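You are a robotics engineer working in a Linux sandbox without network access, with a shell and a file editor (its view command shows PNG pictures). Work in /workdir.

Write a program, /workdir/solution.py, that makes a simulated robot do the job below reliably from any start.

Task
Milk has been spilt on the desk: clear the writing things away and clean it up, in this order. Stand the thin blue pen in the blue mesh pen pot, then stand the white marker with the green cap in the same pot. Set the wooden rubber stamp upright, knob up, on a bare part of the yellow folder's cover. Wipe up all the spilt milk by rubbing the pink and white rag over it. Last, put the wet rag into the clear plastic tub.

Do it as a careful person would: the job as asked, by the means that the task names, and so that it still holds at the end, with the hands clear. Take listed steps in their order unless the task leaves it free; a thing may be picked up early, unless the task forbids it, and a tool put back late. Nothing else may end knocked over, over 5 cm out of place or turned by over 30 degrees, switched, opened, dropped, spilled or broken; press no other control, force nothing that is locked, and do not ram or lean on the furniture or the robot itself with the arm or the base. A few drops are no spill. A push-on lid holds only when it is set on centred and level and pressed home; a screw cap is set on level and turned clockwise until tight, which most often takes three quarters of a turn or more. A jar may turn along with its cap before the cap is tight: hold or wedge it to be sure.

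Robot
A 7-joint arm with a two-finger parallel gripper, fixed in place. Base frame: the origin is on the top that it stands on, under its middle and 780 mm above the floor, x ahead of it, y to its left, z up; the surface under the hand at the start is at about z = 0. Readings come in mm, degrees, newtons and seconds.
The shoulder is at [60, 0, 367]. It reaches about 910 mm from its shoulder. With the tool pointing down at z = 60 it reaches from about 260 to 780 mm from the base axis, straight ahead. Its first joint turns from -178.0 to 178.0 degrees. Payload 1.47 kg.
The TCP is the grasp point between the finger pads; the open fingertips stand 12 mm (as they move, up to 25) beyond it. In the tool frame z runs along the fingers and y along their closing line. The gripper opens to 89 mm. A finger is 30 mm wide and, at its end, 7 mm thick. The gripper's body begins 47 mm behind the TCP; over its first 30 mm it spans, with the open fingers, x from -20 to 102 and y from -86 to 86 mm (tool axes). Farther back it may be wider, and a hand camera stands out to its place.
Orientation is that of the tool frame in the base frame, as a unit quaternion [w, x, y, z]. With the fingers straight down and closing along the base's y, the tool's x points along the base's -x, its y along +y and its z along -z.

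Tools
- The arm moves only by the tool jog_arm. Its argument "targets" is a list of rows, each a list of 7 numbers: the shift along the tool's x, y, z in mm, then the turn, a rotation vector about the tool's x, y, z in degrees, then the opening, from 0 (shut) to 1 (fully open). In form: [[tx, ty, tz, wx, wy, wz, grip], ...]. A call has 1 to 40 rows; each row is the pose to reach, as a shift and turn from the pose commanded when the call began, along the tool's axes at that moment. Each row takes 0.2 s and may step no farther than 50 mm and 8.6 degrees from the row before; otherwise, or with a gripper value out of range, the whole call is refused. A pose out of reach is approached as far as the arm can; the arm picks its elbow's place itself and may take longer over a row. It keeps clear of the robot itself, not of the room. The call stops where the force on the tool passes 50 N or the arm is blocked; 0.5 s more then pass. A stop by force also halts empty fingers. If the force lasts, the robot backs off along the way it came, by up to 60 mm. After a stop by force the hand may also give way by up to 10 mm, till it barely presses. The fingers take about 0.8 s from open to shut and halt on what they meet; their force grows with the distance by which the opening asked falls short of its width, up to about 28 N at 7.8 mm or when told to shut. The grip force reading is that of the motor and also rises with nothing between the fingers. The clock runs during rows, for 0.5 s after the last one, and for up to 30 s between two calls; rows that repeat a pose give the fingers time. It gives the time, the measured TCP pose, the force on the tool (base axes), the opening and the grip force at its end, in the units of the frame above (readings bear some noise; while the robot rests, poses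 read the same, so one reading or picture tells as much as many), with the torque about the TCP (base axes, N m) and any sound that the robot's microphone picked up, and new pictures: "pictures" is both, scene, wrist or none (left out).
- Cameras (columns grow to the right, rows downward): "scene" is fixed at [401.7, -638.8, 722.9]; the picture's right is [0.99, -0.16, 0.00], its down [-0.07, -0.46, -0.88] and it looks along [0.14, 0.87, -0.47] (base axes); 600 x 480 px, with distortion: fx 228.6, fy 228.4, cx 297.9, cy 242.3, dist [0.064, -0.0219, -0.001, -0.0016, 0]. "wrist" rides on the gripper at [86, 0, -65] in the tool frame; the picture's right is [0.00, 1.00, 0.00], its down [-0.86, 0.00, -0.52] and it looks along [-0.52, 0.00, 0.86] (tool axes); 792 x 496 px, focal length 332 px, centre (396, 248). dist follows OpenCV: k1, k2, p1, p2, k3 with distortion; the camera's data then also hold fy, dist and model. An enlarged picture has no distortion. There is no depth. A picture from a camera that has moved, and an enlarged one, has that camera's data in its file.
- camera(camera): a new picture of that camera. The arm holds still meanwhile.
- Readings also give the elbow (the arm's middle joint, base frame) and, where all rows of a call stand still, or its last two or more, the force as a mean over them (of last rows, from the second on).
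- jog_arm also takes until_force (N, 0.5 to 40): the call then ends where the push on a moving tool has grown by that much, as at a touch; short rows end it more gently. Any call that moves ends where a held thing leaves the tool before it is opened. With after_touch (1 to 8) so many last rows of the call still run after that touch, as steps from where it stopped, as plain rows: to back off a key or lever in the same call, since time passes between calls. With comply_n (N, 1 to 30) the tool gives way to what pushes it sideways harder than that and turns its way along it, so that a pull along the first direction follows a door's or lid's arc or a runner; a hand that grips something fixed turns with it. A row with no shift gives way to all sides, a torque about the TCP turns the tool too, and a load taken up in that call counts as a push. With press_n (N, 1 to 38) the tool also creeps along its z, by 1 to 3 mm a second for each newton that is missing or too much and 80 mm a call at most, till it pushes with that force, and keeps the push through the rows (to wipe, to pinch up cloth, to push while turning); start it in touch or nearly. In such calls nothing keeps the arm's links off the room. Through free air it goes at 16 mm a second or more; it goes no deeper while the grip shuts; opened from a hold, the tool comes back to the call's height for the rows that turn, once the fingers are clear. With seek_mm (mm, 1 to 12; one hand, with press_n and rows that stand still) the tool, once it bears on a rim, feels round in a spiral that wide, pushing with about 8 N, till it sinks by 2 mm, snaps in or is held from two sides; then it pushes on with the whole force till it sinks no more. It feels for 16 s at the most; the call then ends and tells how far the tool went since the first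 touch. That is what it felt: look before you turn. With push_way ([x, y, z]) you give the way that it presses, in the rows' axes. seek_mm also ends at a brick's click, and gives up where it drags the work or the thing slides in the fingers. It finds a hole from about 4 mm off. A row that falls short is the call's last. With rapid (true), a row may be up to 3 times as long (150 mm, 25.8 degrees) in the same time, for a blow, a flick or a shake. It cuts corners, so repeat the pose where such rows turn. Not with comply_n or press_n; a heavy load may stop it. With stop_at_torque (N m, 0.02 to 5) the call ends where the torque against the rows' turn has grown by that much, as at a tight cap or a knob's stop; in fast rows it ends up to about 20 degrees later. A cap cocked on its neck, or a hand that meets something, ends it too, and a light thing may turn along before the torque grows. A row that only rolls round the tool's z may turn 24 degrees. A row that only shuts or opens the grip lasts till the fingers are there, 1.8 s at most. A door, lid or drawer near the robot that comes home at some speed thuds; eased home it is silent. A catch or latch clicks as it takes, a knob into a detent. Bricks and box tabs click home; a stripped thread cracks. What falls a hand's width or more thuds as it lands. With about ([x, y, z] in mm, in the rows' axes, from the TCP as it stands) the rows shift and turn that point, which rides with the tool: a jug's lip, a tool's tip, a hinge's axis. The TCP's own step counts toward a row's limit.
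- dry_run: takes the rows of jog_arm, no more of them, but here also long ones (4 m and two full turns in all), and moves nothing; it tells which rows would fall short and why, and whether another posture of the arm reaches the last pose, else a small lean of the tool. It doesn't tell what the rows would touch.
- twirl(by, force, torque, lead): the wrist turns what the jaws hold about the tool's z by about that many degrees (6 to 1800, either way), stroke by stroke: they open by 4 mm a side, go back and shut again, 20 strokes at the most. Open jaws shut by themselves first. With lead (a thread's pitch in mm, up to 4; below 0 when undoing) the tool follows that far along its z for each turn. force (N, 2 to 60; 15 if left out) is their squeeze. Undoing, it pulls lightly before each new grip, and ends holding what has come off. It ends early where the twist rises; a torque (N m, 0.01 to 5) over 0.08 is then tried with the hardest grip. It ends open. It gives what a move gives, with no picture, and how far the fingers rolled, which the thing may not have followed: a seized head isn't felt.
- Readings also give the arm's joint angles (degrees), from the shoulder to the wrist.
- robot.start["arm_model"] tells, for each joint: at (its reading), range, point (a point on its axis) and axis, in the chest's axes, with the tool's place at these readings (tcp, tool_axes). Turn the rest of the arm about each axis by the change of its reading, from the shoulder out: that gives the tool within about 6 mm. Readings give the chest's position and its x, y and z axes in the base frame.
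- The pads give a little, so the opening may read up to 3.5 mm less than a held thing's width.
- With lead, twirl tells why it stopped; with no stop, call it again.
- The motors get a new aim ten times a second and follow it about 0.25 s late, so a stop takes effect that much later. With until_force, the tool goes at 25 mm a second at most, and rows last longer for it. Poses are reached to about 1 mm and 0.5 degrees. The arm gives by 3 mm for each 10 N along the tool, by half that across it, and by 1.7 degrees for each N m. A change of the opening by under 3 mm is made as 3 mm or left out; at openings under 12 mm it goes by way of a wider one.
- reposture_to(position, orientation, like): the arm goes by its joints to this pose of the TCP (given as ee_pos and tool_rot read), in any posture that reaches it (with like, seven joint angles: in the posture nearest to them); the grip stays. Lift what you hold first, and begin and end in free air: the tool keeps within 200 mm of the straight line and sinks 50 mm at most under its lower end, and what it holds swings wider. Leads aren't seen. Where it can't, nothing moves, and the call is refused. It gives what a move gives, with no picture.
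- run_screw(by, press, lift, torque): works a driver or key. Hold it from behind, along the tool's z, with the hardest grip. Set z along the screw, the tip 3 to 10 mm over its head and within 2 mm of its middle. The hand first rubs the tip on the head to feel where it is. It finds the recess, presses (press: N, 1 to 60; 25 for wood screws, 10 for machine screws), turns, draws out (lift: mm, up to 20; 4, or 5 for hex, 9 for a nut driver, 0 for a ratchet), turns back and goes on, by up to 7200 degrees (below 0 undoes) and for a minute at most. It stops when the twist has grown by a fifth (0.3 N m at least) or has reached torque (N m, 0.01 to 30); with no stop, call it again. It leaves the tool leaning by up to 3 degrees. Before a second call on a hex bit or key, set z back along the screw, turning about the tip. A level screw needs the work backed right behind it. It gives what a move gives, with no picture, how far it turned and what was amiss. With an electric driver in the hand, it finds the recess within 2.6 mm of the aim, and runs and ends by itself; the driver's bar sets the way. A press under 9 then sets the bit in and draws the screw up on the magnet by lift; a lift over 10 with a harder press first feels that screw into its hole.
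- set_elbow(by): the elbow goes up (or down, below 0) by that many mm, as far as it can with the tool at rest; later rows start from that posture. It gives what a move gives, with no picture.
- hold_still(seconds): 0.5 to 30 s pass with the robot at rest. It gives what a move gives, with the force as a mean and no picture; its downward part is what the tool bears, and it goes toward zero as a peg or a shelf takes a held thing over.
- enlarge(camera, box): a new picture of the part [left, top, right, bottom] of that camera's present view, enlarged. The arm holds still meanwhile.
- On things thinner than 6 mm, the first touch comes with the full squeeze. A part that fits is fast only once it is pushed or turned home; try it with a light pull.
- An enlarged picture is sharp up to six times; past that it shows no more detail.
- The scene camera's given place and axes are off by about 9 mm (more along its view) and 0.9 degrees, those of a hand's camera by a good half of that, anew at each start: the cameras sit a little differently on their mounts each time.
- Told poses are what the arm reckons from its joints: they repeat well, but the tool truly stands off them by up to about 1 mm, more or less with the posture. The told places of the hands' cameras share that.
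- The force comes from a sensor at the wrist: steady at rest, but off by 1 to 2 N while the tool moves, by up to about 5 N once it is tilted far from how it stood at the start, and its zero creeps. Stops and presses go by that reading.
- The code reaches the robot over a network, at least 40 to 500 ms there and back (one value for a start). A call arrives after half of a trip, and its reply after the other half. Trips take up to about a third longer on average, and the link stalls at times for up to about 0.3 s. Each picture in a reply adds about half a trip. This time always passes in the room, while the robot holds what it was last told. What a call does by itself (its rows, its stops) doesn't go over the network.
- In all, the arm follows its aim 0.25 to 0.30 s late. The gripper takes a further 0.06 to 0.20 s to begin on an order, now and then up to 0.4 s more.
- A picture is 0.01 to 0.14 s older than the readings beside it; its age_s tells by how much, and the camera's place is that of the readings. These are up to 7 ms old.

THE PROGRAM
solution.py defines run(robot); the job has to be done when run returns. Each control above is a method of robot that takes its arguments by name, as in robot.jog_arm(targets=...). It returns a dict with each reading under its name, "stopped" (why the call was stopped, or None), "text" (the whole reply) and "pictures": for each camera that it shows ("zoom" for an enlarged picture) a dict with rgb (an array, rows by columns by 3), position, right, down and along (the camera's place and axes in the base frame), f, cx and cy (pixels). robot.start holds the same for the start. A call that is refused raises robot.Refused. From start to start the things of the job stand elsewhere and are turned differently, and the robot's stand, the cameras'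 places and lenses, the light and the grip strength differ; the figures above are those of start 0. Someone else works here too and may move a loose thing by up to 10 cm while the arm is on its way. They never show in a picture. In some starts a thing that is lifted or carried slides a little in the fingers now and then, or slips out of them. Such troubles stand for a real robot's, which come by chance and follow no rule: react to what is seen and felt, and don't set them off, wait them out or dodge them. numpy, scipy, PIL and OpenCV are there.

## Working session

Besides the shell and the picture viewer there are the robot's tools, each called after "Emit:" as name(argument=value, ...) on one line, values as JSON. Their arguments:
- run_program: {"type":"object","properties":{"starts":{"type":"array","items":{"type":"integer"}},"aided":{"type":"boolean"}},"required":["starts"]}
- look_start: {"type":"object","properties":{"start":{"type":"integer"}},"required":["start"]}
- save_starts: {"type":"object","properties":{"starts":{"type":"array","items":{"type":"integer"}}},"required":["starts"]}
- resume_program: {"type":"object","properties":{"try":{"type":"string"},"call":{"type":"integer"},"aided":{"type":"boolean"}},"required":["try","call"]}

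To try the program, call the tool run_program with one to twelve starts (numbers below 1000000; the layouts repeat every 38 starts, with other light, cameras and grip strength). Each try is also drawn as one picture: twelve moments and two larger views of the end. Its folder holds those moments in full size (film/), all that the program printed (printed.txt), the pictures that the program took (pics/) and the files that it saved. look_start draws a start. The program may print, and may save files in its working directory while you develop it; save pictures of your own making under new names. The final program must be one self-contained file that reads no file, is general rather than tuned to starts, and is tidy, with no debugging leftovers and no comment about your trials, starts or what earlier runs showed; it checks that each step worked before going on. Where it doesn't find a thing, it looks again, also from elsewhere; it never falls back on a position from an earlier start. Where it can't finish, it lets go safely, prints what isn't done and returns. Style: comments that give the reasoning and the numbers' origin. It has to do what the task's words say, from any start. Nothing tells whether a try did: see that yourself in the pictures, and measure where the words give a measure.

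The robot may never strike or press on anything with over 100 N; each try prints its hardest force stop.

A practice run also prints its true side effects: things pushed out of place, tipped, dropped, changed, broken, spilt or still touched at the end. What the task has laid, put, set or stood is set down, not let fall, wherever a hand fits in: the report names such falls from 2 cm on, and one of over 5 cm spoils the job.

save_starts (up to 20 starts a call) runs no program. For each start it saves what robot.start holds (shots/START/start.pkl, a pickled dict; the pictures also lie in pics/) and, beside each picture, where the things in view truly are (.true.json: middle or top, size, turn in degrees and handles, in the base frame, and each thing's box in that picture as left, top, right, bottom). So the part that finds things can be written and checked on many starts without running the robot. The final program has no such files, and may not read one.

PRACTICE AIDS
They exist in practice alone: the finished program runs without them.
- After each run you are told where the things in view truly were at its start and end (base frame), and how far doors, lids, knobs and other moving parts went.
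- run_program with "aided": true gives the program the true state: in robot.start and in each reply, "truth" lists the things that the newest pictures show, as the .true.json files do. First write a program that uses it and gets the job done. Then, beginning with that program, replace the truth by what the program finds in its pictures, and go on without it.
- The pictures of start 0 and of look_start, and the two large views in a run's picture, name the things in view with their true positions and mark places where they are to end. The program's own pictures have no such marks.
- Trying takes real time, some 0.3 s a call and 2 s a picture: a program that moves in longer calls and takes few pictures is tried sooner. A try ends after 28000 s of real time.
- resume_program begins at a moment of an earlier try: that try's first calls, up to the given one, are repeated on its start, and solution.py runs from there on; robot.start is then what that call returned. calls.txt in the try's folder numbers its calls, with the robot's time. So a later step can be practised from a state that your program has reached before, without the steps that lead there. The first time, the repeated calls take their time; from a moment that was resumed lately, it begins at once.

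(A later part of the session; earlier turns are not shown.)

View /workdir/tmp/b.png

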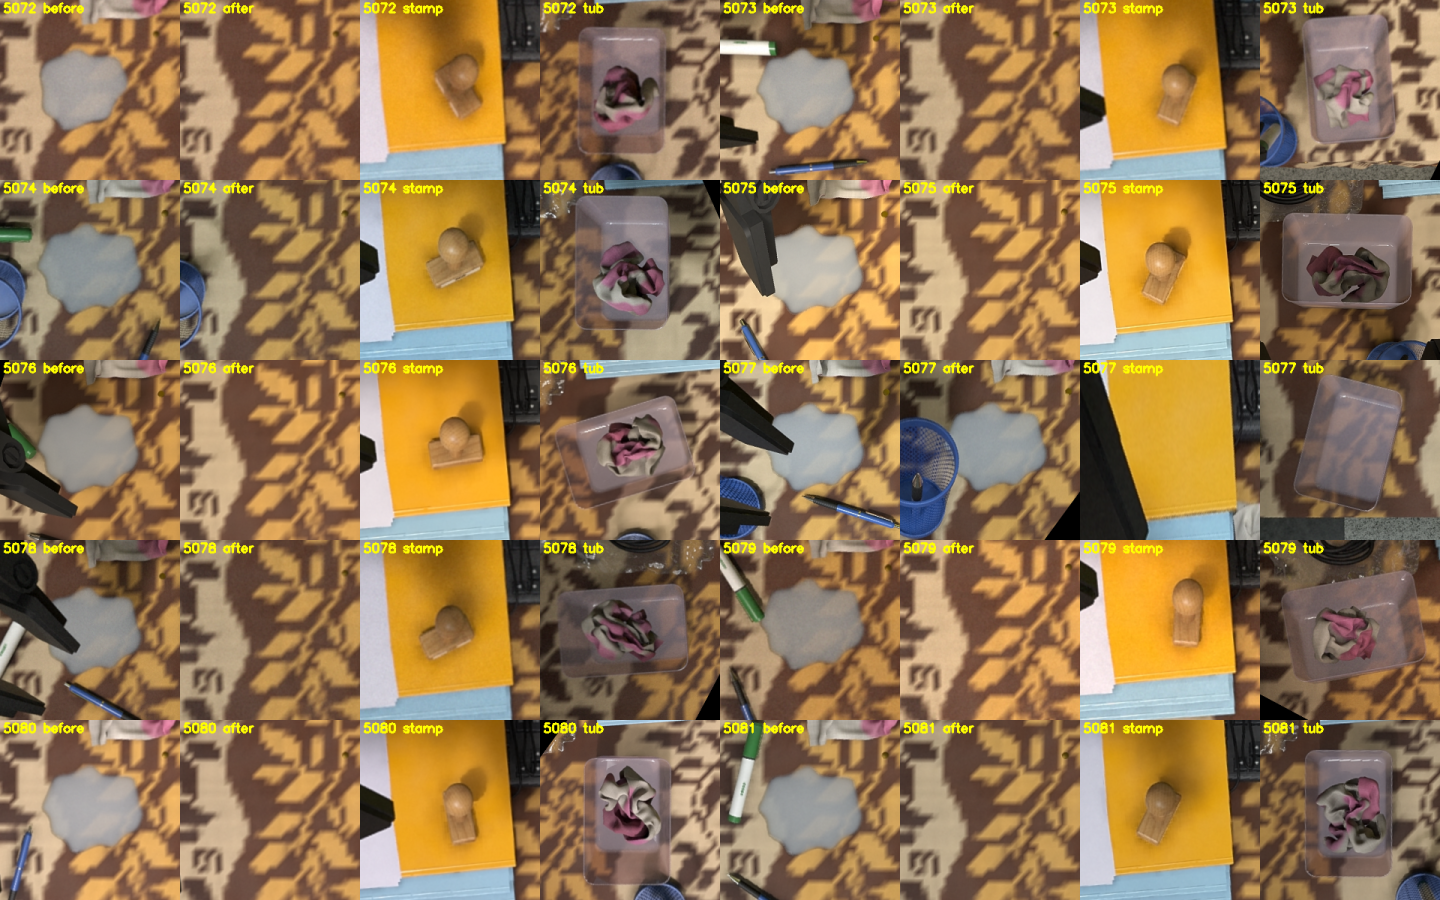

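View /workdir/tmp/a.png

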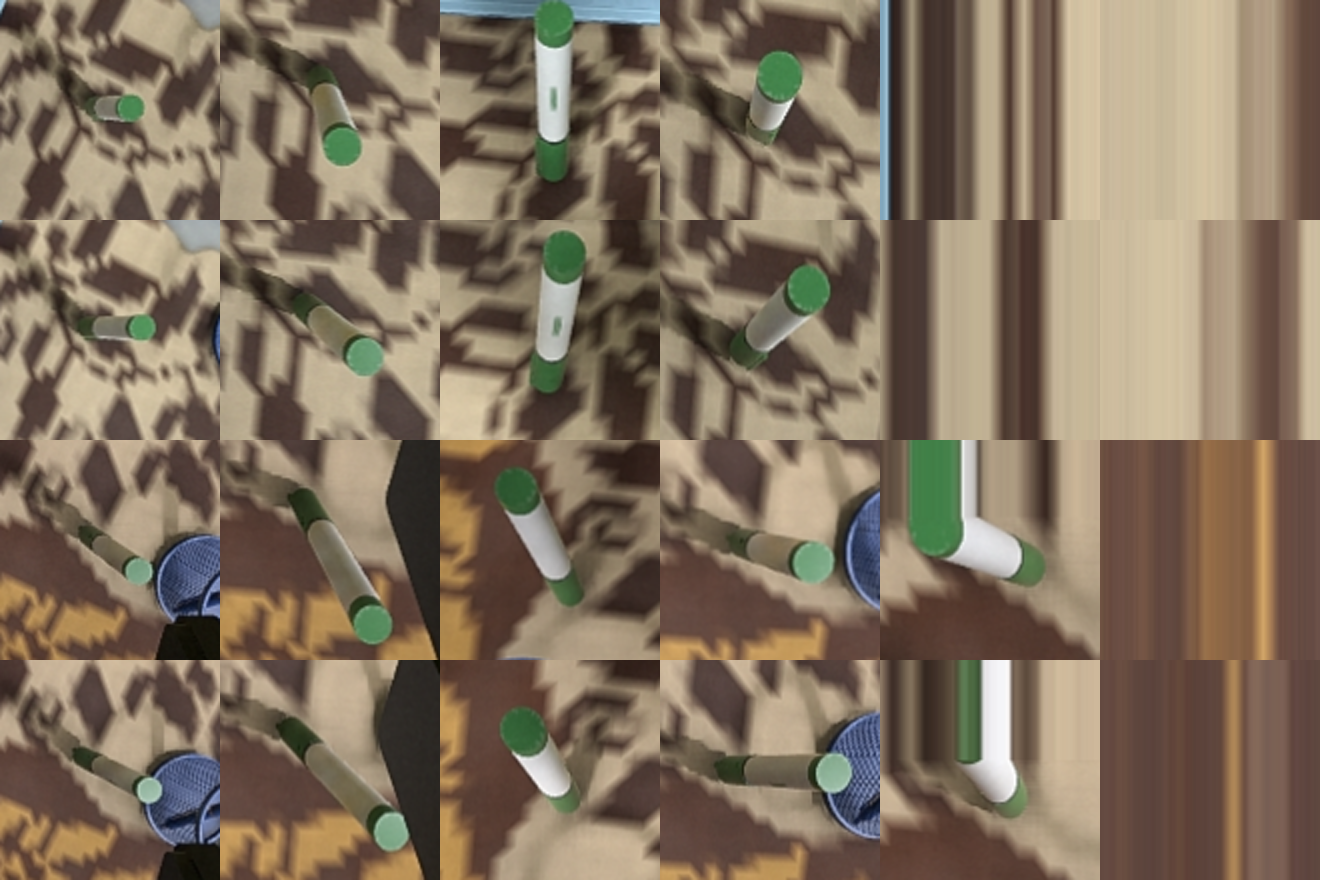

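```bash
cd /workdir && md5sum solution.py bak/solution_v7.py && wc -l src/* && cat src/p4*
```

```text
e38e23add5f5064d7e0a296aa4741978  solution.py
e38e23add5f5064d7e0a296aa4741978  bak/solution_v7.py
   411 src/p1_geometry.py
   224 src/p2_arm.py
   260 src/p3_view.py
   317 src/p4_find.py
   324 src/p5_scene.py
   296 src/p6_plan.py
   219 src/p7_eyes.py
   361 src/p8_job.py
    67 src/p9_run.py
  2479 total


# ----------------------------------------------------------------------------------
# Finding things. A rigid thing is a set of coloured edges; its pose is the one at which
# the pictures show each colour inside its edge and not outside. Sizes are from pictures.
# ----------------------------------------------------------------------------------

# A faint edge may have its own colour on both sides; there any step in the picture counts.
Edge = namedtuple("Edge", "colour weight inside outside faint", defaults=[False])
Fit = namedtuple("Fit", "pose score")


def edge(colour, weight, points, outward, depths, faint=False):
    """Pairs of probes astride an outline; mixed depths give both a wide and a sharp optimum."""
    depth = np.resize(np.array(depths, float), points.shape[-2])[:, None]
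    return Edge(colour, weight, points - depth * outward, points + depth * outward, faint)


def circle(count):
    return heading(np.arange(count) * 360 / count)


def yaws(step, span=360):
    return turn(UP, np.arange(0.0, span, step))


def oblong(half_x, half_y, count):
    """Points along the straight parts of a rectangle's four sides, and their outward normals."""
    normals = np.repeat(circle(4), count, 0)
    along = np.cross(UP, normals) * np.tile(np.linspace(-0.75, 0.75, count), 4)[:, None]
    return (normals + along) * [half_x, half_y, 0], normals


class Stick:
    """A pen or marker. Its z runs from the end that should stand uppermost to the other one."""
    sure = 0.55                          # the least score that is taken for a sighting
    slants, best_slant = np.arange(40, 101, 10), 58      # between the fingers and its lower end
    rise = 118.0                         # it comes down from 20 mm over the pot's rim
    rolls = np.arange(0.0, 360, 15)      # the turns about its axis at which it can lie

    def __init__(self, name, half, radius, bands, holds, pot_allowance):
        self.name, self.half, self.radius = name, half, radius
        self.pot_allowance = pot_allowance      # makes up for the contrast that is lost in the pot
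        self.bands = bands      # colour, from, to, weight
        # Place along z, and its cost: near an end, for the pot is deep; the middle if need be.
        self.holds = holds + [(place, 15) for place in (-23, -8, 8, 23)]
        self.colour, begin, end, _ = bands[0]
        self.coloured = np.linspace(begin + 20, end - 20, 3)
        self.spheres = np.array([(0, 0, z, radius)
                                 for z in np.linspace(radius - half, half - radius, 15)])

    def ends(self, pose):
        """Both ends, the lower one first."""
        reach = self.half * pose.rot[:, 2] * math.copysign(1, pose.rot[2, 2])
        return pose.pos - reach, pose.pos + reach

    def solid(self, pose):
        return rod(*self.ends(pose), self.radius + 1)

    def edges(self, eye):
        front = unit(level(eye))[:, None]
        side = np.cross(UP, front)
        for colour, begin, end, weight in self.bands:
            count = max(2, round((end - begin) / 8))
            middle = np.linspace(begin + 3, end - 3, count).repeat(2)[:, None] * UP
            outward = side * np.resize([1, -1], 2 * count)[:, None]
            yield edge(colour, 0.75 * weight, middle + self.radius * outward, outward,
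                       [2, 2, 3.5, 3.5])
            ends = np.tile([begin, end], 3)[:, None] * UP + 0.8 * self.radius * front
            yield edge(colour, 0.25 * weight, ends, np.tile([-1, 1], 3)[:, None] * UP,
                       [1.5, 1.5, 3, 3, 6, 6])


class Pot:
    """The mesh is nearly clear; its solid floor and its rim show."""
    name, sure = "pot", 0.42
    radius, height, floor = 40.0, 98.0, 2.0

    def solid(self, pose):
        return wall(lambda p: length(level(p - pose.pos)) - self.radius + 1, self.height)

    def edges(self, eye):
        outward = circle(24)
        yield edge("blue", 0.4, self.radius * outward + self.floor * UP, outward, [3, 6, 12])
        rim = (self.radius - 1) * outward + (self.height - 3) * UP
        across = unit(np.cross(np.cross(UP, outward), eye[:, None] - rim))
        yield Edge("blue", 0.6, rim, rim + np.resize([5, 7, -6], 24)[:, None] * across)


class Tub:
    """Its long side is its x. The floor shows best; the rim where no wall lies behind it."""
    name, sure = "tub", 0.3
    half, height, floor = np.array([80.0, 55.0]), 60.0, 4.0

    def beyond_rim(self, pose, points):
        return outside(np.abs((points - pose.pos) @ pose.rot[:, :2]) - self.half)

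    def solid(self, pose):
        return wall(lambda p: self.beyond_rim(pose, p) + 2, self.height)

    def edges(self, eye):
        floor, outward = oblong(*(self.half - 6), 8)
        yield edge("lilac", 0.6, floor, outward, [3, 6, 12, 20])
        rim = oblong(*self.half, 8)[0] + self.height * UP
        facing = dot(eye[:, None] - rim, outward - 0.1 * UP) > 0
        yield edge("lilac", 0.4, np.where(facing, floor, rim), outward, [2, 4, 8])


class Folder:
    """The yellow cover, on a sloping stack. Its x is its long side; x and y lead off the robot."""
    name, half = "folder", np.array([175.0, 124.5])

    def solid(self, pose):
        # The blue folders under it stand out by up to 50 mm toward the robot.
        return block(pose.pos + pose.rot @ [3, -25, -28], pose.rot, np.array([182, 150, 30]))


class Stamp:
    """Its origin is the middle of its sole, its x the sole's long side. It is held by its knob."""
    name, sure = "stamp", 0.5
    half, knob, radius = np.array([31.0, 16.0, 10.5]), 62.0, 15.5
    # As for the sticks: place along z and its cost. The knob's middle is best; its neck will do.
    holds, slants, best_slant = [(knob, 0), (50, 8)], np.arange(0, 121, 10), 30
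    rise, rolls = 40.0, np.array([90.0, 270.0])
    spheres = np.array([(0, 0, knob, radius)]
                       + [(x, y, 10, 10) for x in (-22, 0, 22) for y in (-7, 7)])

    def solid(self, pose):
        body = block(pose.pos + self.half[2] * pose.rot[:, 2], pose.rot, self.half)
        handle = rod(pose.pos, pose.pos + self.knob * pose.rot[:, 2], self.radius + 1)
        return lambda p: np.minimum(body(p), handle(p))

    def edges(self, eye):
        """On the cloth's orange it shows by a fine outline alone, round a knob without pattern."""
        towards, knob = unit(eye - self.knob * UP), self.knob * UP
        outward = circle(20) @ frame(towards, np.cross(towards, UP + 1e-3)).mT
        yield edge("wood", 0.45, knob + self.radius * outward, outward, [1.3], faint=True)
        yield edge("wood", -0.25, knob + 0.6 * self.radius * outward, outward, [1.3], faint=True)
        yield edge("raised wood", 0.1, knob + self.radius * outward, outward, [3, 7])
        # The block's outline is made of two of the four rounded edges along each axis.
        axes, signs, shares = combinations(range(3), [1, -1], [-0.7, 0, 0.7])
        along = np.eye(3)[axes]
        outward = signs[:, None] * unit(np.cross(along, eye[:, None]))
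        rim = (np.sign(outward) + shares[:, None] * along + UP) * (self.half - 1.6)
        yield edge("wood", 0.25, rim, outward, [1.3], faint=True)
        core = np.vstack([knob + 10 * circle(8), np.outer([25, 35, 45, 53, 61, 70], UP),
                          np.stack(combinations([-24, -10, 10, 24], [-9, 9], 16), -1)])
        yield Edge("raised wood", 0.3, core, None)


class Block:
    """The stamp's block, with its z along its long side. It is pinched between sole and top."""
    place, radius = Pose(Stamp.half[2] * UP, turn([0, 1, 0], 90.0)), Stamp.half[2]
    # 29 mm out, a finger passes the handle's foot and still has 17 mm of the block.
    holds, slants, best_slant = [(-29, 10), (29, 10)], np.arange(70, 131, 10), 90


class Rag:
    """A pinched fold holds the fingers 3.6 mm apart; the rest hangs 145 mm below their tips."""
    name, radius, rise = "rag", 1.0, 185.0
    spheres = np.array([(0, 0, -80, 45), (0, 0, -125, 45.0)])
    hull = np.vstack([radius * circle(8) + z * UP
                      for radius, z in ((22, 8), (60, -70), (60, -155))])


PEN = Stick("pen", 71, 4.8, [("blue", -62, 20, 0.65), ("dark", 20, 53, 0.35)],
            [(-52, 0), (-45, 0.4), (-36, 1.5), (42, 2.5), (34, 3.5)], 0.19)
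MARKER = Stick("marker", 68, 9, [("green", -68, -20, 0.55), ("white", -20, 61, 0.35),
                                 ("green", 61, 68, 0.1)],
               [(-52, 0), (-45, 0.4), (-37, 1.5), (52, 1), (45, 1.4), (37, 2.5)], 0.27)
POT, TUB, FOLDER, STAMP, RAG = Pot(), Tub(), Folder(), Stamp(), Rag()
RIGID = (POT, TUB, PEN, MARKER, STAMP)      # the pot first: the sticks are also sought in it


def contrast(view, part, inside, outside):
    """How clearly the view shows an edge at each pair of probes, and whether it shows them."""
    colour, seen = lookup(view.colour(part.colour), inside), lookup(view.clear, inside)
    if outside is None:
        return colour, seen
    seen = seen * lookup(view.clear, outside)
    if part.faint:
        step = ramp(length(lookup(view.logs, inside) - lookup(view.logs, outside)), 0.04, 0.2)
        return step * (0.3 + 0.7 * colour), seen
    return colour - lookup(view.colour(part.colour), outside), seen


def probe(thing, poses, views):
    """For each edge: its weight, each probe's contrast summed over views, and how many see it."""
    for parts in zip(*(thing.edges(apply(poses.rot.mT, view.place - poses.pos)) for view in views)):
        total, sight = 0, 0
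        for view, part in zip(views, parts):
            values, seen = contrast(view, part, *(
                None if probes is None else view.pixel(poses.pos[:, None] + probes @ poses.rot.mT)
                for probes in (part.inside, part.outside)))
            total, sight = total + values * seen, sight + seen
        yield parts[0].weight, total, sight


def score(thing, poses, views):
    """For each pose, the mean contrast across the thing's edges: 1 at best, about 0 by chance."""
    # What few of the views show, or only in part, doesn't count in full.
    enough = np.interp(len(views), [1, 2, 7], [0.6, 0.8, 2.5])
    return sum(weight * total.mean(1) / np.maximum(sight.mean(1), enough)
               for weight, total, sight in probe(thing, poses, views))


def share_in_view(thing, poses, view):
    return np.mean([sight.mean(1) for _, _, sight in probe(thing, poses, [view])], 0)


def change_since(thing, poses, view, earlier):
    """The share of a thing's contrast that has changed since earlier views from the same place.

    Only probes count that are in sight both times; 0.15 is added to the whole, for the noise.
    """
    change, whole = 0, 0.15
    for (weight, now, seen), (_, then, sight) in zip(probe(thing, poses, [view]),
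                                                     probe(thing, poses, earlier)):
        then = then / np.maximum(sight, 1)
        change = change + weight * (then * seen - now * np.minimum(sight, 1)).mean(1)
        whole = whole + weight * then.mean(1)
    return np.abs(change) / np.maximum(whole, 0.15)


def freedoms(shifts, turns):
    """The ways in which a fit may move a thing: rows of a shift and a turn, each a first step."""
    return np.array([[*s, 0, 0, 0] for s in shifts] + [[0, 0, 0, *t] for t in turns], float)


SLIDING = freedoms(4 * np.eye(3)[:2], [6 * UP])
FLOATING = freedoms(4 * np.eye(3), 4 * np.eye(3))


def fit(thing, starts, views, ways, keep=8, doubt=lambda poses: 0):
    """Cross-entropy search: a cloud of poses round each good start draws in on its best sixth."""
    def merit(poses):
        return score(thing, poses, views) - doubt(poses)

    poses = pick(starts, np.argsort(-merit(starts))[:keep])
    random, count, size = np.random.default_rng(0), len(poses.pos), 18 * len(ways)
    mean, cloud = np.zeros((count, 1, len(ways))), np.tile(np.eye(len(ways)), (count, 1, 1))

    def moved(steps):
        moves = steps @ ways
        turns = turn(moves[..., 3:], length(moves[..., 3:]))
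        return Pose((poses.pos[:, None] + moves[..., :3]).reshape(-1, 3),
                    (turns @ poses.rot[:, None]).reshape(-1, 3, 3))

    for rounds in range(3 * len(ways)):
        steps = random.normal(size=(len(mean), size, len(ways))) @ np.linalg.cholesky(cloud).mT
        scores = merit(moved(mean + steps)).reshape(-1, size)
        best = np.take_along_axis(steps, np.argsort(-scores)[:, :size // 6, None], 1)
        mean = mean + best.mean(1, keepdims=True)
        cloud = 0.4 * cloud + 0.6 * best.mT @ best / (size // 6)
        if rounds == 3:      # by now the two best clouds have shown themselves
            left = np.argsort(-scores.max(1))[:2]
            poses, mean, cloud = pick(poses, left), mean[left], cloud[left]
    scores = merit(moved(mean))
    return Fit(pick(moved(mean), scores.argmax()), scores.max())


def fit_in_pot(stick, pot, views):
    """The likeliest of all the ways in which a stick can stand in the pot.

    The pen's blue is lost against the pot's, so a stroke of its colour also counts where it is
    darker than both its sides. A view counts as far as it shows the stick from the side.
    """
    disc = (35 - stick.radius) * np.vstack([k / 4 * circle(max(6 * k, 1)) for k in range(5)])
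    mouth = np.vstack([disc[:37], (37 - stick.radius) * circle(60)]) + (POT.height - 2) * UP
    foot, top, sign = combinations(range(len(disc)), range(len(mouth)), [1, -1])
    upward = unit(mouth[top] - disc[foot])
    poses = Pose(pot.pos + disc[foot] + 3 * UP + stick.half * upward,
                 frame(sign[:, None] * upward, np.array([0, 1.0, 0])))
    scores, axes = stick.pot_allowance, poses.rot[:, None, :, 2]
    for colour, begin, end, _ in stick.bands:
        middle = poses.pos[:, None] + np.arange(begin + 4, end, 8.0)[:, None] * axes
        total, sight = 0, 0
        for view in views:
            side, pixels = np.cross(axes, unit(view.place - middle)), view.pixel(middle)
            across = view.pixel(middle + stick.radius * unit(side)) - pixels
            maps = np.dstack([view.colour(colour), view.logs[..., 2]])
            left, right, *inner = (lookup(maps, pixels + radii * across)
                                   for radii in (-1.55, 1.55, -0.5, 0.5))
            share, light = np.moveaxis(np.mean(inner, 0), -1, 0)
            steps = [np.maximum(share - beside[..., 0],
                                share * ramp(beside[..., 1] - light, 0, 0.25))
                     for beside in (left, right)]
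            seen = lookup(view.clear, pixels) * ramp(length(side), 0.1, 0.45)
            total, sight = total + (np.minimum(*steps) * seen).mean(1), sight + seen.mean(1)
        scores = scores + total / np.maximum(sight, 1.3) / len(stick.bands)
    return Fit(pick(poses, scores.argmax()), scores.max())


def overlay(views, colour, points):
    """How far the views that see these points agree that they have the colour."""
    total = sum(view.sample(view.colour(colour), points) for view in views)
    return total / np.maximum(sum(view.sample(view.clear, points) for view in views), 1)


def peaks(chart, values, size, count):
    """The places of the strongest patches of about this size."""
    values = blur(values, size / chart.step / 3)
    rows, columns = np.nonzero((values >= cv2.dilate(values, chart.disc(size))) & (values > 0.05))
    best = np.argsort(-values[rows, columns])[:count]
    return chart.point(columns[best], rows[best])


def patches(mask):
    """The connected parts of a mask, largest first."""
    labels, count = ndimage.label(mask)
    return [labels == i + 1 for i in np.argsort(-np.bincount(labels.ravel())[1:])[:min(count, 12)]]


def spread(points, rots, anchors=0):
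    """Poses of all these orientations that bring a place along the thing's z to each point."""
    point, rot, anchor = combinations(np.arange(len(points)), np.arange(len(rots)), anchors)
    return Pose(points[point] - anchor[:, None] * rots[rot, :, 2], rots[rot])
```

```bash
cd /workdir && cat src/p5*
```

```text
# ----------------------------------------------------------------------------------
# What is known of the desk
# ----------------------------------------------------------------------------------

def onto(plane, points):
    """The points, moved up or down into the x-y plane of a pose."""
    return points - UP * dot(points - plane.pos, plane.rot[:, 2]) / plane.rot[2, 2]


def yellow_area(views, plane):
    """The points of the plane that the largest yellow patch covers."""
    chart = Chart(np.array([400.0, 0.0, 0.0]), 900, 4.0)
    points = onto(plane, chart.points)
    yellows = patches(overlay(views, "yellow", points) > 0.5)
    return points[yellows[0]] if yellows else np.zeros((0, 3))


def folder_outline(views, plane):
    """The folder's pose in a plane, from the oblong round its yellow; None unless it all shows."""
    points = yellow_area(views, plane)
    if len(points) < 500:
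        return None
    middle, sides, angle = cv2.minAreaRect(points[:, :2].astype(np.float32))
    if np.any(np.abs(np.sort(sides)[::-1] / 2 - FOLDER.half) > 20):
        return None
    centre, along = onto(plane, at_height(middle, 0)), heading(angle + 90 * (sides[0] < sides[1]))
    return Pose(centre, frame(plane.rot[:, 2], np.cross(UP, along * np.sign(along @ centre))))


def cover_plane(views, folder):
    """The plane in which all views show the yellow's outline at the same place."""
    grid = np.stack(combinations(range(-190, 191, 3), range(-140, 141, 3), 0), -1)
    points = folder.pos + grid @ folder.rot.T
    yellows = [blur(view.colour("yellow"), 1.5) for view in views]
    seen = np.array([view.sample(blur(view.clear, 4), points) > 0.99 for view in views])

    def plane(terms):
        return Pose(at_height(folder.pos, terms[0]), frame([*terms[1:] / 100, 1], folder.rot[:, 1]))

    def discord(terms):
        shown = seen * [v.sample(y, onto(plane(terms), points)) for v, y in zip(views, yellows)]
        return (seen * (shown - shown.sum(0) / np.maximum(seen.sum(0), 1)) ** 2).sum()

    simplex = [folder.pos[2], 0, 0] + np.vstack([np.zeros(3), 8 * np.eye(3)])
    return plane(optimize.minimize(discord, simplex[0], method="Nelder-Mead", options={
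        "initial_simplex": simplex, "xatol": 0.2, "fatol": 1.0}).x)


def colour_cast(views, folder):
    """The (red, yellow) of the white paper on the folder, where it isn't overexposed."""
    grid = np.stack(combinations(*[range(-110, 111, 6)] * 2, 0), -1)
    points, samples = folder.pos + grid @ folder.rot.T, []
    for view in views:
        logs = view.sample(view.logs, points)[view.sample(view.clear, points) > 0.99]
        samples.append(logs[(length(logs[:, :2]) < 0.25) & (logs[:, 2] > 4) & (logs[:, 2] < 5.45)])
    samples = np.vstack(samples)
    return np.median(samples[:, :2], 0) if len(samples) > 30 else np.zeros(2)


class Scene:
    """The latest pose of each rigid thing, and the areas that paper, rag and milk cover."""

    def __init__(self, folder):
        self.poses = {FOLDER: folder}
        self.room = Pose(level(folder.pos), turn(UP, bearing(folder.rot[:, 0])))
        self.chart = Chart(self.in_room(-80, -200), 560, 2.5)
        self.survey, self.lost = [], []      # the latest survey's views, and what they didn't show
        self.first_survey = []               # shows what the desk was like before anything fell
        self.earlier = {}                    # the fixed camera's views of each thing where it is
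        self.barred = []                     # tool poses that the hand has failed to get to
        self.bare = self.top = self.rag = self.milk = self.wettable = None
        # Behind the folders stand a computer and a screen, 300 mm high. On the robot's side
        # of them lie plugs and leads up to 62 mm high, on the other side a keyboard.
        self.fixtures = STAND + [
            block(self.in_room(-100, 400), self.room.rot, np.array([700, 305, 330])),
            block(self.in_room(-440, -10), self.room.rot, np.array([255, 150, 62])),
            block(self.in_room(290, 50), self.room.rot, np.array([105, 75, 32]))]
        local = (self.chart.points - self.room.pos) @ self.room.rot
        self.in_range = (np.abs(local[..., :2] - [-100, -210]) < [460, 340]).all(-1) \
            & (gap(self.fixtures, self.chart.points[..., None, :] + 20 * UP, 0) > 0)

    def in_room(self, x, y, z=0.0):
        """A point given from the folder's middle, along its long side and across."""
        return self.room.pos + self.room.rot @ [x, y, z]

    def solids(self, *without):
        return self.fixtures + [thing.solid(pose) for thing, pose in self.poses.items()
                                if thing not in without]

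    def on_cover(self, points):
        return onto(self.poses[FOLDER], points)

    def inside_cover(self, points):
        folder = self.poses[FOLDER]
        local = (self.on_cover(points) - folder.pos) @ folder.rot[:, :2]
        return -outside(np.abs(local) - FOLDER.half)

    def bare_room(self, points):
        """How far the points lie from the paper and from the cover's edge."""
        return lookup(self.bare, self.chart.cell(points))

    def free_spots(self, wet):
        """Places all over the desk, and how far each lies from its edge, the wet and all things."""
        room = self.chart.depth(self.top if wet is None else self.top & ~wet)[::6, ::6]
        spots = self.chart.points[::6, ::6][room > 0]
        return spots, np.minimum(room[room > 0], gap(self.solids(), spots[:, None] + 10 * UP, 0))

    def routes(self, start, goal):
        """Pairs of corners by which to carry a thing, the straight way last.

        What is dropped may bounce and roll 100 mm, so it is kept at least that far from the edge.
        """
        depth, routes = self.chart.depth(self.top), []
        for margin in (150, 100):
            spots = self.chart.points[depth > margin]
            routes.append([spots[length(level(spots - end)).argmin()] for end in (start, goal)])
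        return routes + [(start, goal)]

    def ground(self, thing):
        """The height of what a thing lies on."""
        spheres = carried(self.poses[thing], thing.spheres)
        return max((spheres[:, 2] - spheres[:, 3]).min(), 0.0)

    def in_pot(self, stick):
        """Whether the stick's foot is on the pot's floor and its head stands out of the mouth."""
        if not isinstance(stick, Stick) or stick not in self.poses or POT not in self.poses:
            return False
        (foot, head), pot = stick.ends(self.poses[stick]), self.poses[POT].pos
        if foot[2] > 25 or head[2] < POT.height:
            return False
        at_rim = foot + (head - foot) * (POT.height - foot[2]) / (head[2] - foot[2])
        return max(length(level(foot - pot)), length(level(at_rim - pot))) < POT.radius + 4

    def on_bare_cover(self, stamp):
        """Whether the stamp stands upright with all its sole on the yellow."""
        pose, signs = self.poses[stamp], np.stack(combinations([-1, 1], [-1, 1], 0), -1)
        corners = pose.pos + signs * stamp.half @ pose.rot.T
        return pose.rot[2, 2] > 0.95 and (self.bare_room(corners) > 0).all()

    # Finding. One view tells only how a thing has slid about; several tell its height too.

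    def prepare(self, thing, views):
        for view in views:
            if thing is STAMP and "raised wood" not in view.maps:
                view.mark_raised_wood(self.survey, self.first_survey)

    def best_fit(self, thing, views):
        return max(self.fits(thing, views), key=lambda each: each.score, default=Fit(None, 0.0))

    def search(self, thing, views):
        """Notes the thing's best fit in these views, if it is good enough; tells whether it is."""
        best = self.best_fit(thing, views)
        if best.score > thing.sure:
            self.note(thing, best.pose)
        return best.score > thing.sure

    def has_moved(self, thing, close, fixed):
        """Whether the hand's views miss a thing, or the fixed camera's show it changed.

        Shadows and glare change up to a quarter of its contrast, a shift by 6 mm over 0.4 of it.
        """
        if thing is FOLDER:
            return self.cover_has_moved(close + fixed)
        if self.in_pot(thing):
            return False
        pose, earlier = pick(self.poses[thing], None), self.earlier.get(thing, [])
        self.prepare(thing, close + fixed + earlier)
        if earlier and any(change_since(thing, pose, view, earlier) > 0.35 for view in fixed):
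            return True
        return any(score(thing, pose, [view]) < 0.25 * thing.sure
                   for view in close if share_in_view(thing, pose, view) > 0.8)

    def follow_pot(self, views, fixed):
        """Finds the pot again at a glance; no other thing shows clearly enough for that."""
        self.earlier[POT] = fixed
        return self.search(POT, views)

    def note(self, thing, pose):
        """What stands in the pot moves with it."""
        if thing is POT:
            for stick in filter(self.in_pot, (PEN, MARKER)):
                self.poses[stick] = shifted(self.poses[stick], pose.pos - self.poses[POT].pos)
        self.poses[thing] = pose

    def seeds(self, thing, views, colour, height, size, count):
        """Likely places of a coloured part. Between surveys, things move by 100 mm at most."""
        allowed = self.chart.grown(self.top, 15) & self.in_range
        if thing in self.poses and views is not self.survey:
            allowed = allowed & (length(level(self.chart.points - self.poses[thing].pos)) < 180)
        values = np.zeros(allowed.shape, np.float32)
        values[allowed] = overlay(views, colour, self.chart.points[allowed] + height * UP)
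        return peaks(self.chart, values, size, count) + height * UP

    def fits(self, thing, views):
        """The best fit for each way in which the thing may rest."""
        starts = [pick(self.poses[thing], None)] if thing in self.poses else []
        if thing is POT:
            starts.append(spread(self.seeds(POT, views, "blue", 0, 70, 5), np.eye(3)[None]))
        elif thing is TUB:
            starts.append(spread(self.seeds(TUB, views, "lilac", 0, 110, 4), yaws(15, 180)))
        elif thing is STAMP:
            starts += self.stamp_starts(views)
        else:
            starts.append(spread(self.seeds(thing, views, thing.colour, thing.radius, 20, 25),
                                 yaws(10) @ turn([0, 1, 0], 90.0), thing.coloured))
        fits = [fit(thing, poses, views, SLIDING) for poses in starts if len(poses.pos)]
        if isinstance(thing, Stick) and not any(each.score > 0.7 for each in fits):
            if len(views) > 1:      # with more freedom, a fit has to score clearly better
                fits += [Fit(pose, value - 0.06) for pose, value in self.propped_fits(thing, views)]
            if len(views) > 2 and POT in self.poses:
                fits.append(fit_in_pot(thing, self.poses[POT], views))
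        return fits

    def stamp_starts(self, views):
        """Upright or on its side, on the desk, in the tub or on the cover."""
        self.prepare(STAMP, views)
        folder, starts = self.poses[FOLDER], []
        # Upright, its knob shows best; on its side, any part from its block to its knob may.
        for rots, height, anchors in ((yaws(30, 180), STAMP.knob, STAMP.knob),
                                      (yaws(15) @ turn([1, 0, 0], 90.0), STAMP.radius,
                                       np.arange(STAMP.knob, 10, -8))):
            spots = self.seeds(STAMP, views, "raised wood", height, 28, 12)
            if TUB in self.poses:
                spots[TUB.beyond_rim(self.poses[TUB], spots) < 0] += TUB.floor * UP
            starts.append(spread(spots[self.inside_cover(spots) < 0], rots, anchors))
            spots = self.seeds(STAMP, views, "raised wood", height + folder.pos[2], 28, 12)
            spots = self.on_cover(spots[self.inside_cover(spots) > 0]) + height * UP
            starts.append(spread(spots, folder.rot @ rots, anchors))
        return starts

    def propped_fits(self, stick, views):
        """A fit for a stick that lies on top of something, if there is one."""
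        points = np.vstack([self.seeds(stick, views, stick.colour, z, 20, 10) for z in (20, 40)])
        pitches = turn([0, 1, 0], np.array([70.0, 90.0, 110.0]))
        starts = spread(points, (yaws(15)[:, None] @ pitches).reshape(-1, 3, 3), stick.coloured)
        fits = [fit(stick, starts, views, FLOATING, 2)] if len(points) else []
        return [each for each in fits if stick.ends(each.pose)[0][2] > -6]

    def map_cover(self, views):
        """Fits the cover's slope, and maps how much bare room there is round each spot of it."""
        found = folder_outline(views, cover_plane(views, self.poses[FOLDER]))
        if found is None:
            raise Trouble("the yellow folder can't be made out")
        self.poses[FOLDER] = found
        yellow = overlay(views, "yellow", self.on_cover(self.chart.points)) > 0.5
        self.bare = self.chart.depth(self.chart.closed(yellow, 5)).astype(np.float32)

    def cover_has_moved(self, views):
        """Whether the yellow is gone from a fifth of where it lay bare; low views can't tell."""
        views = [view for view in views if view.place[2] > 250]
        points = self.on_cover(self.chart.points[self.bare > 5])
        seen = sum(view.sample(view.clear, points) for view in views) > 0.99
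        return np.mean(seen & (overlay(views, "yellow", points) < 0.3)) > 0.2

    def map_top(self, views):
        """The desk's top is where all views show its cloth; the overhang shows in only a few."""
        chart = self.chart
        seen = sum(view.sample(view.clear, chart.points) for view in views) > 1.5
        cloth = (overlay(views, "cloth", chart.points) > 0.85) & seen & self.in_range
        self.top = chart.hull(chart.opened(cloth, 20) | (self.inside_cover(chart.points) > -20))

    def map_milk(self, views):
        """The spill is a smooth white patch with desk cloth all round it."""
        chart = self.chart
        white = overlay(views, "white", chart.points) > 0.5
        cloth = (overlay(views, "cloth", chart.points) > 0.5) & self.in_range
        smooth = overlay(views, "smooth", chart.points) > 0.5
        # Opening by 14 mm removes the marker's barrel and the flat parts of the rag.
        for core in patches(chart.opened(white & smooth, 14)):
            patch = chart.grown(core, 25) & white
            around = chart.grown(patch, 18) & ~chart.grown(patch, 6)
            if (cloth & (self.inside_cover(chart.points) < 0))[around].mean() > 0.6:
                self.milk = patch
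                # Milk may be pushed onto the cloth round it; what is pale there now is no milk.
                self.wettable = chart.grown(patch, 70) & chart.grown(self.top, -5) \
                    & chart.closed(cloth | patch, 12)
                return

    def in_sight(self, eye, points):
        """Whether nothing stands between the points on the desk and the eye."""
        rays = points[:, None] + unit(eye - points)[:, None] * np.arange(0.0, 280, 6)[:, None]
        return gap(self.solids(), rays, 0) > 4

    def milk_seen(self, views):
        """The milk that the views agree on.

        The cloth's sheen looks like a film of milk, though from one side only. So where no second
        view can tell, only plain white counts.
        """
        points, milk = self.chart.points[self.wettable], np.zeros_like(self.wettable)
        seen = np.array([view.sample(view.clear, points) * self.in_sight(view.place, points)
                         for view in views])
        milky, white = ([view.sample(view.colour(colour), points) for view in views]
                        for colour in ("milky", "white"))
        shown = seen * np.where(seen.sum(0) > 1.5, milky, white)
        milk[self.wettable] = shown.sum(0) / np.maximum(seen.sum(0), 1) > 0.6
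        return self.chart.opened(milk, 2.5)

    def rag_area(self, views, height):
        """The pink and white patch with the most pink, as it shows at a height; or None."""
        chart = self.chart
        points = chart.points + height * UP
        pink = overlay(views, "pink", points) * self.in_range
        white = overlay(views, "ivory", points) * (chart.grown(pink > 0.25, 45) & self.top)
        if self.milk is not None:
            white[chart.grown(self.milk, 4)] = 0
        whole = chart.opened(chart.closed(pink + white > 0.4, 7), 8)
        rag = max(patches(whole), key=lambda patch: pink[patch].sum(), default=whole)
        return rag if chart.area(pink * rag) > 150 else None

    def map_rag(self, views):
        self.rag = self.rag_area(views, 10)      # about the height of its folds

    def rag_has_moved(self, views):
        """Whether the desk's cloth now shows where the rag lay."""
        return overlay(views, "cloth", self.chart.points[self.rag] + 10 * UP).mean() > 0.4

    def rag_in_tub(self, views):
        """Whether the rag shows in the tub, and neither beside it nor over its rim."""
        beyond = TUB.beyond_rim(self.poses[TUB], self.chart.points) > 6
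        areas = [rag for rag in (self.rag_area(views, z) for z in (15, 45)) if rag is not None]
        return bool(areas) and all(self.chart.area(rag & beyond) < 250 for rag in areas)
```

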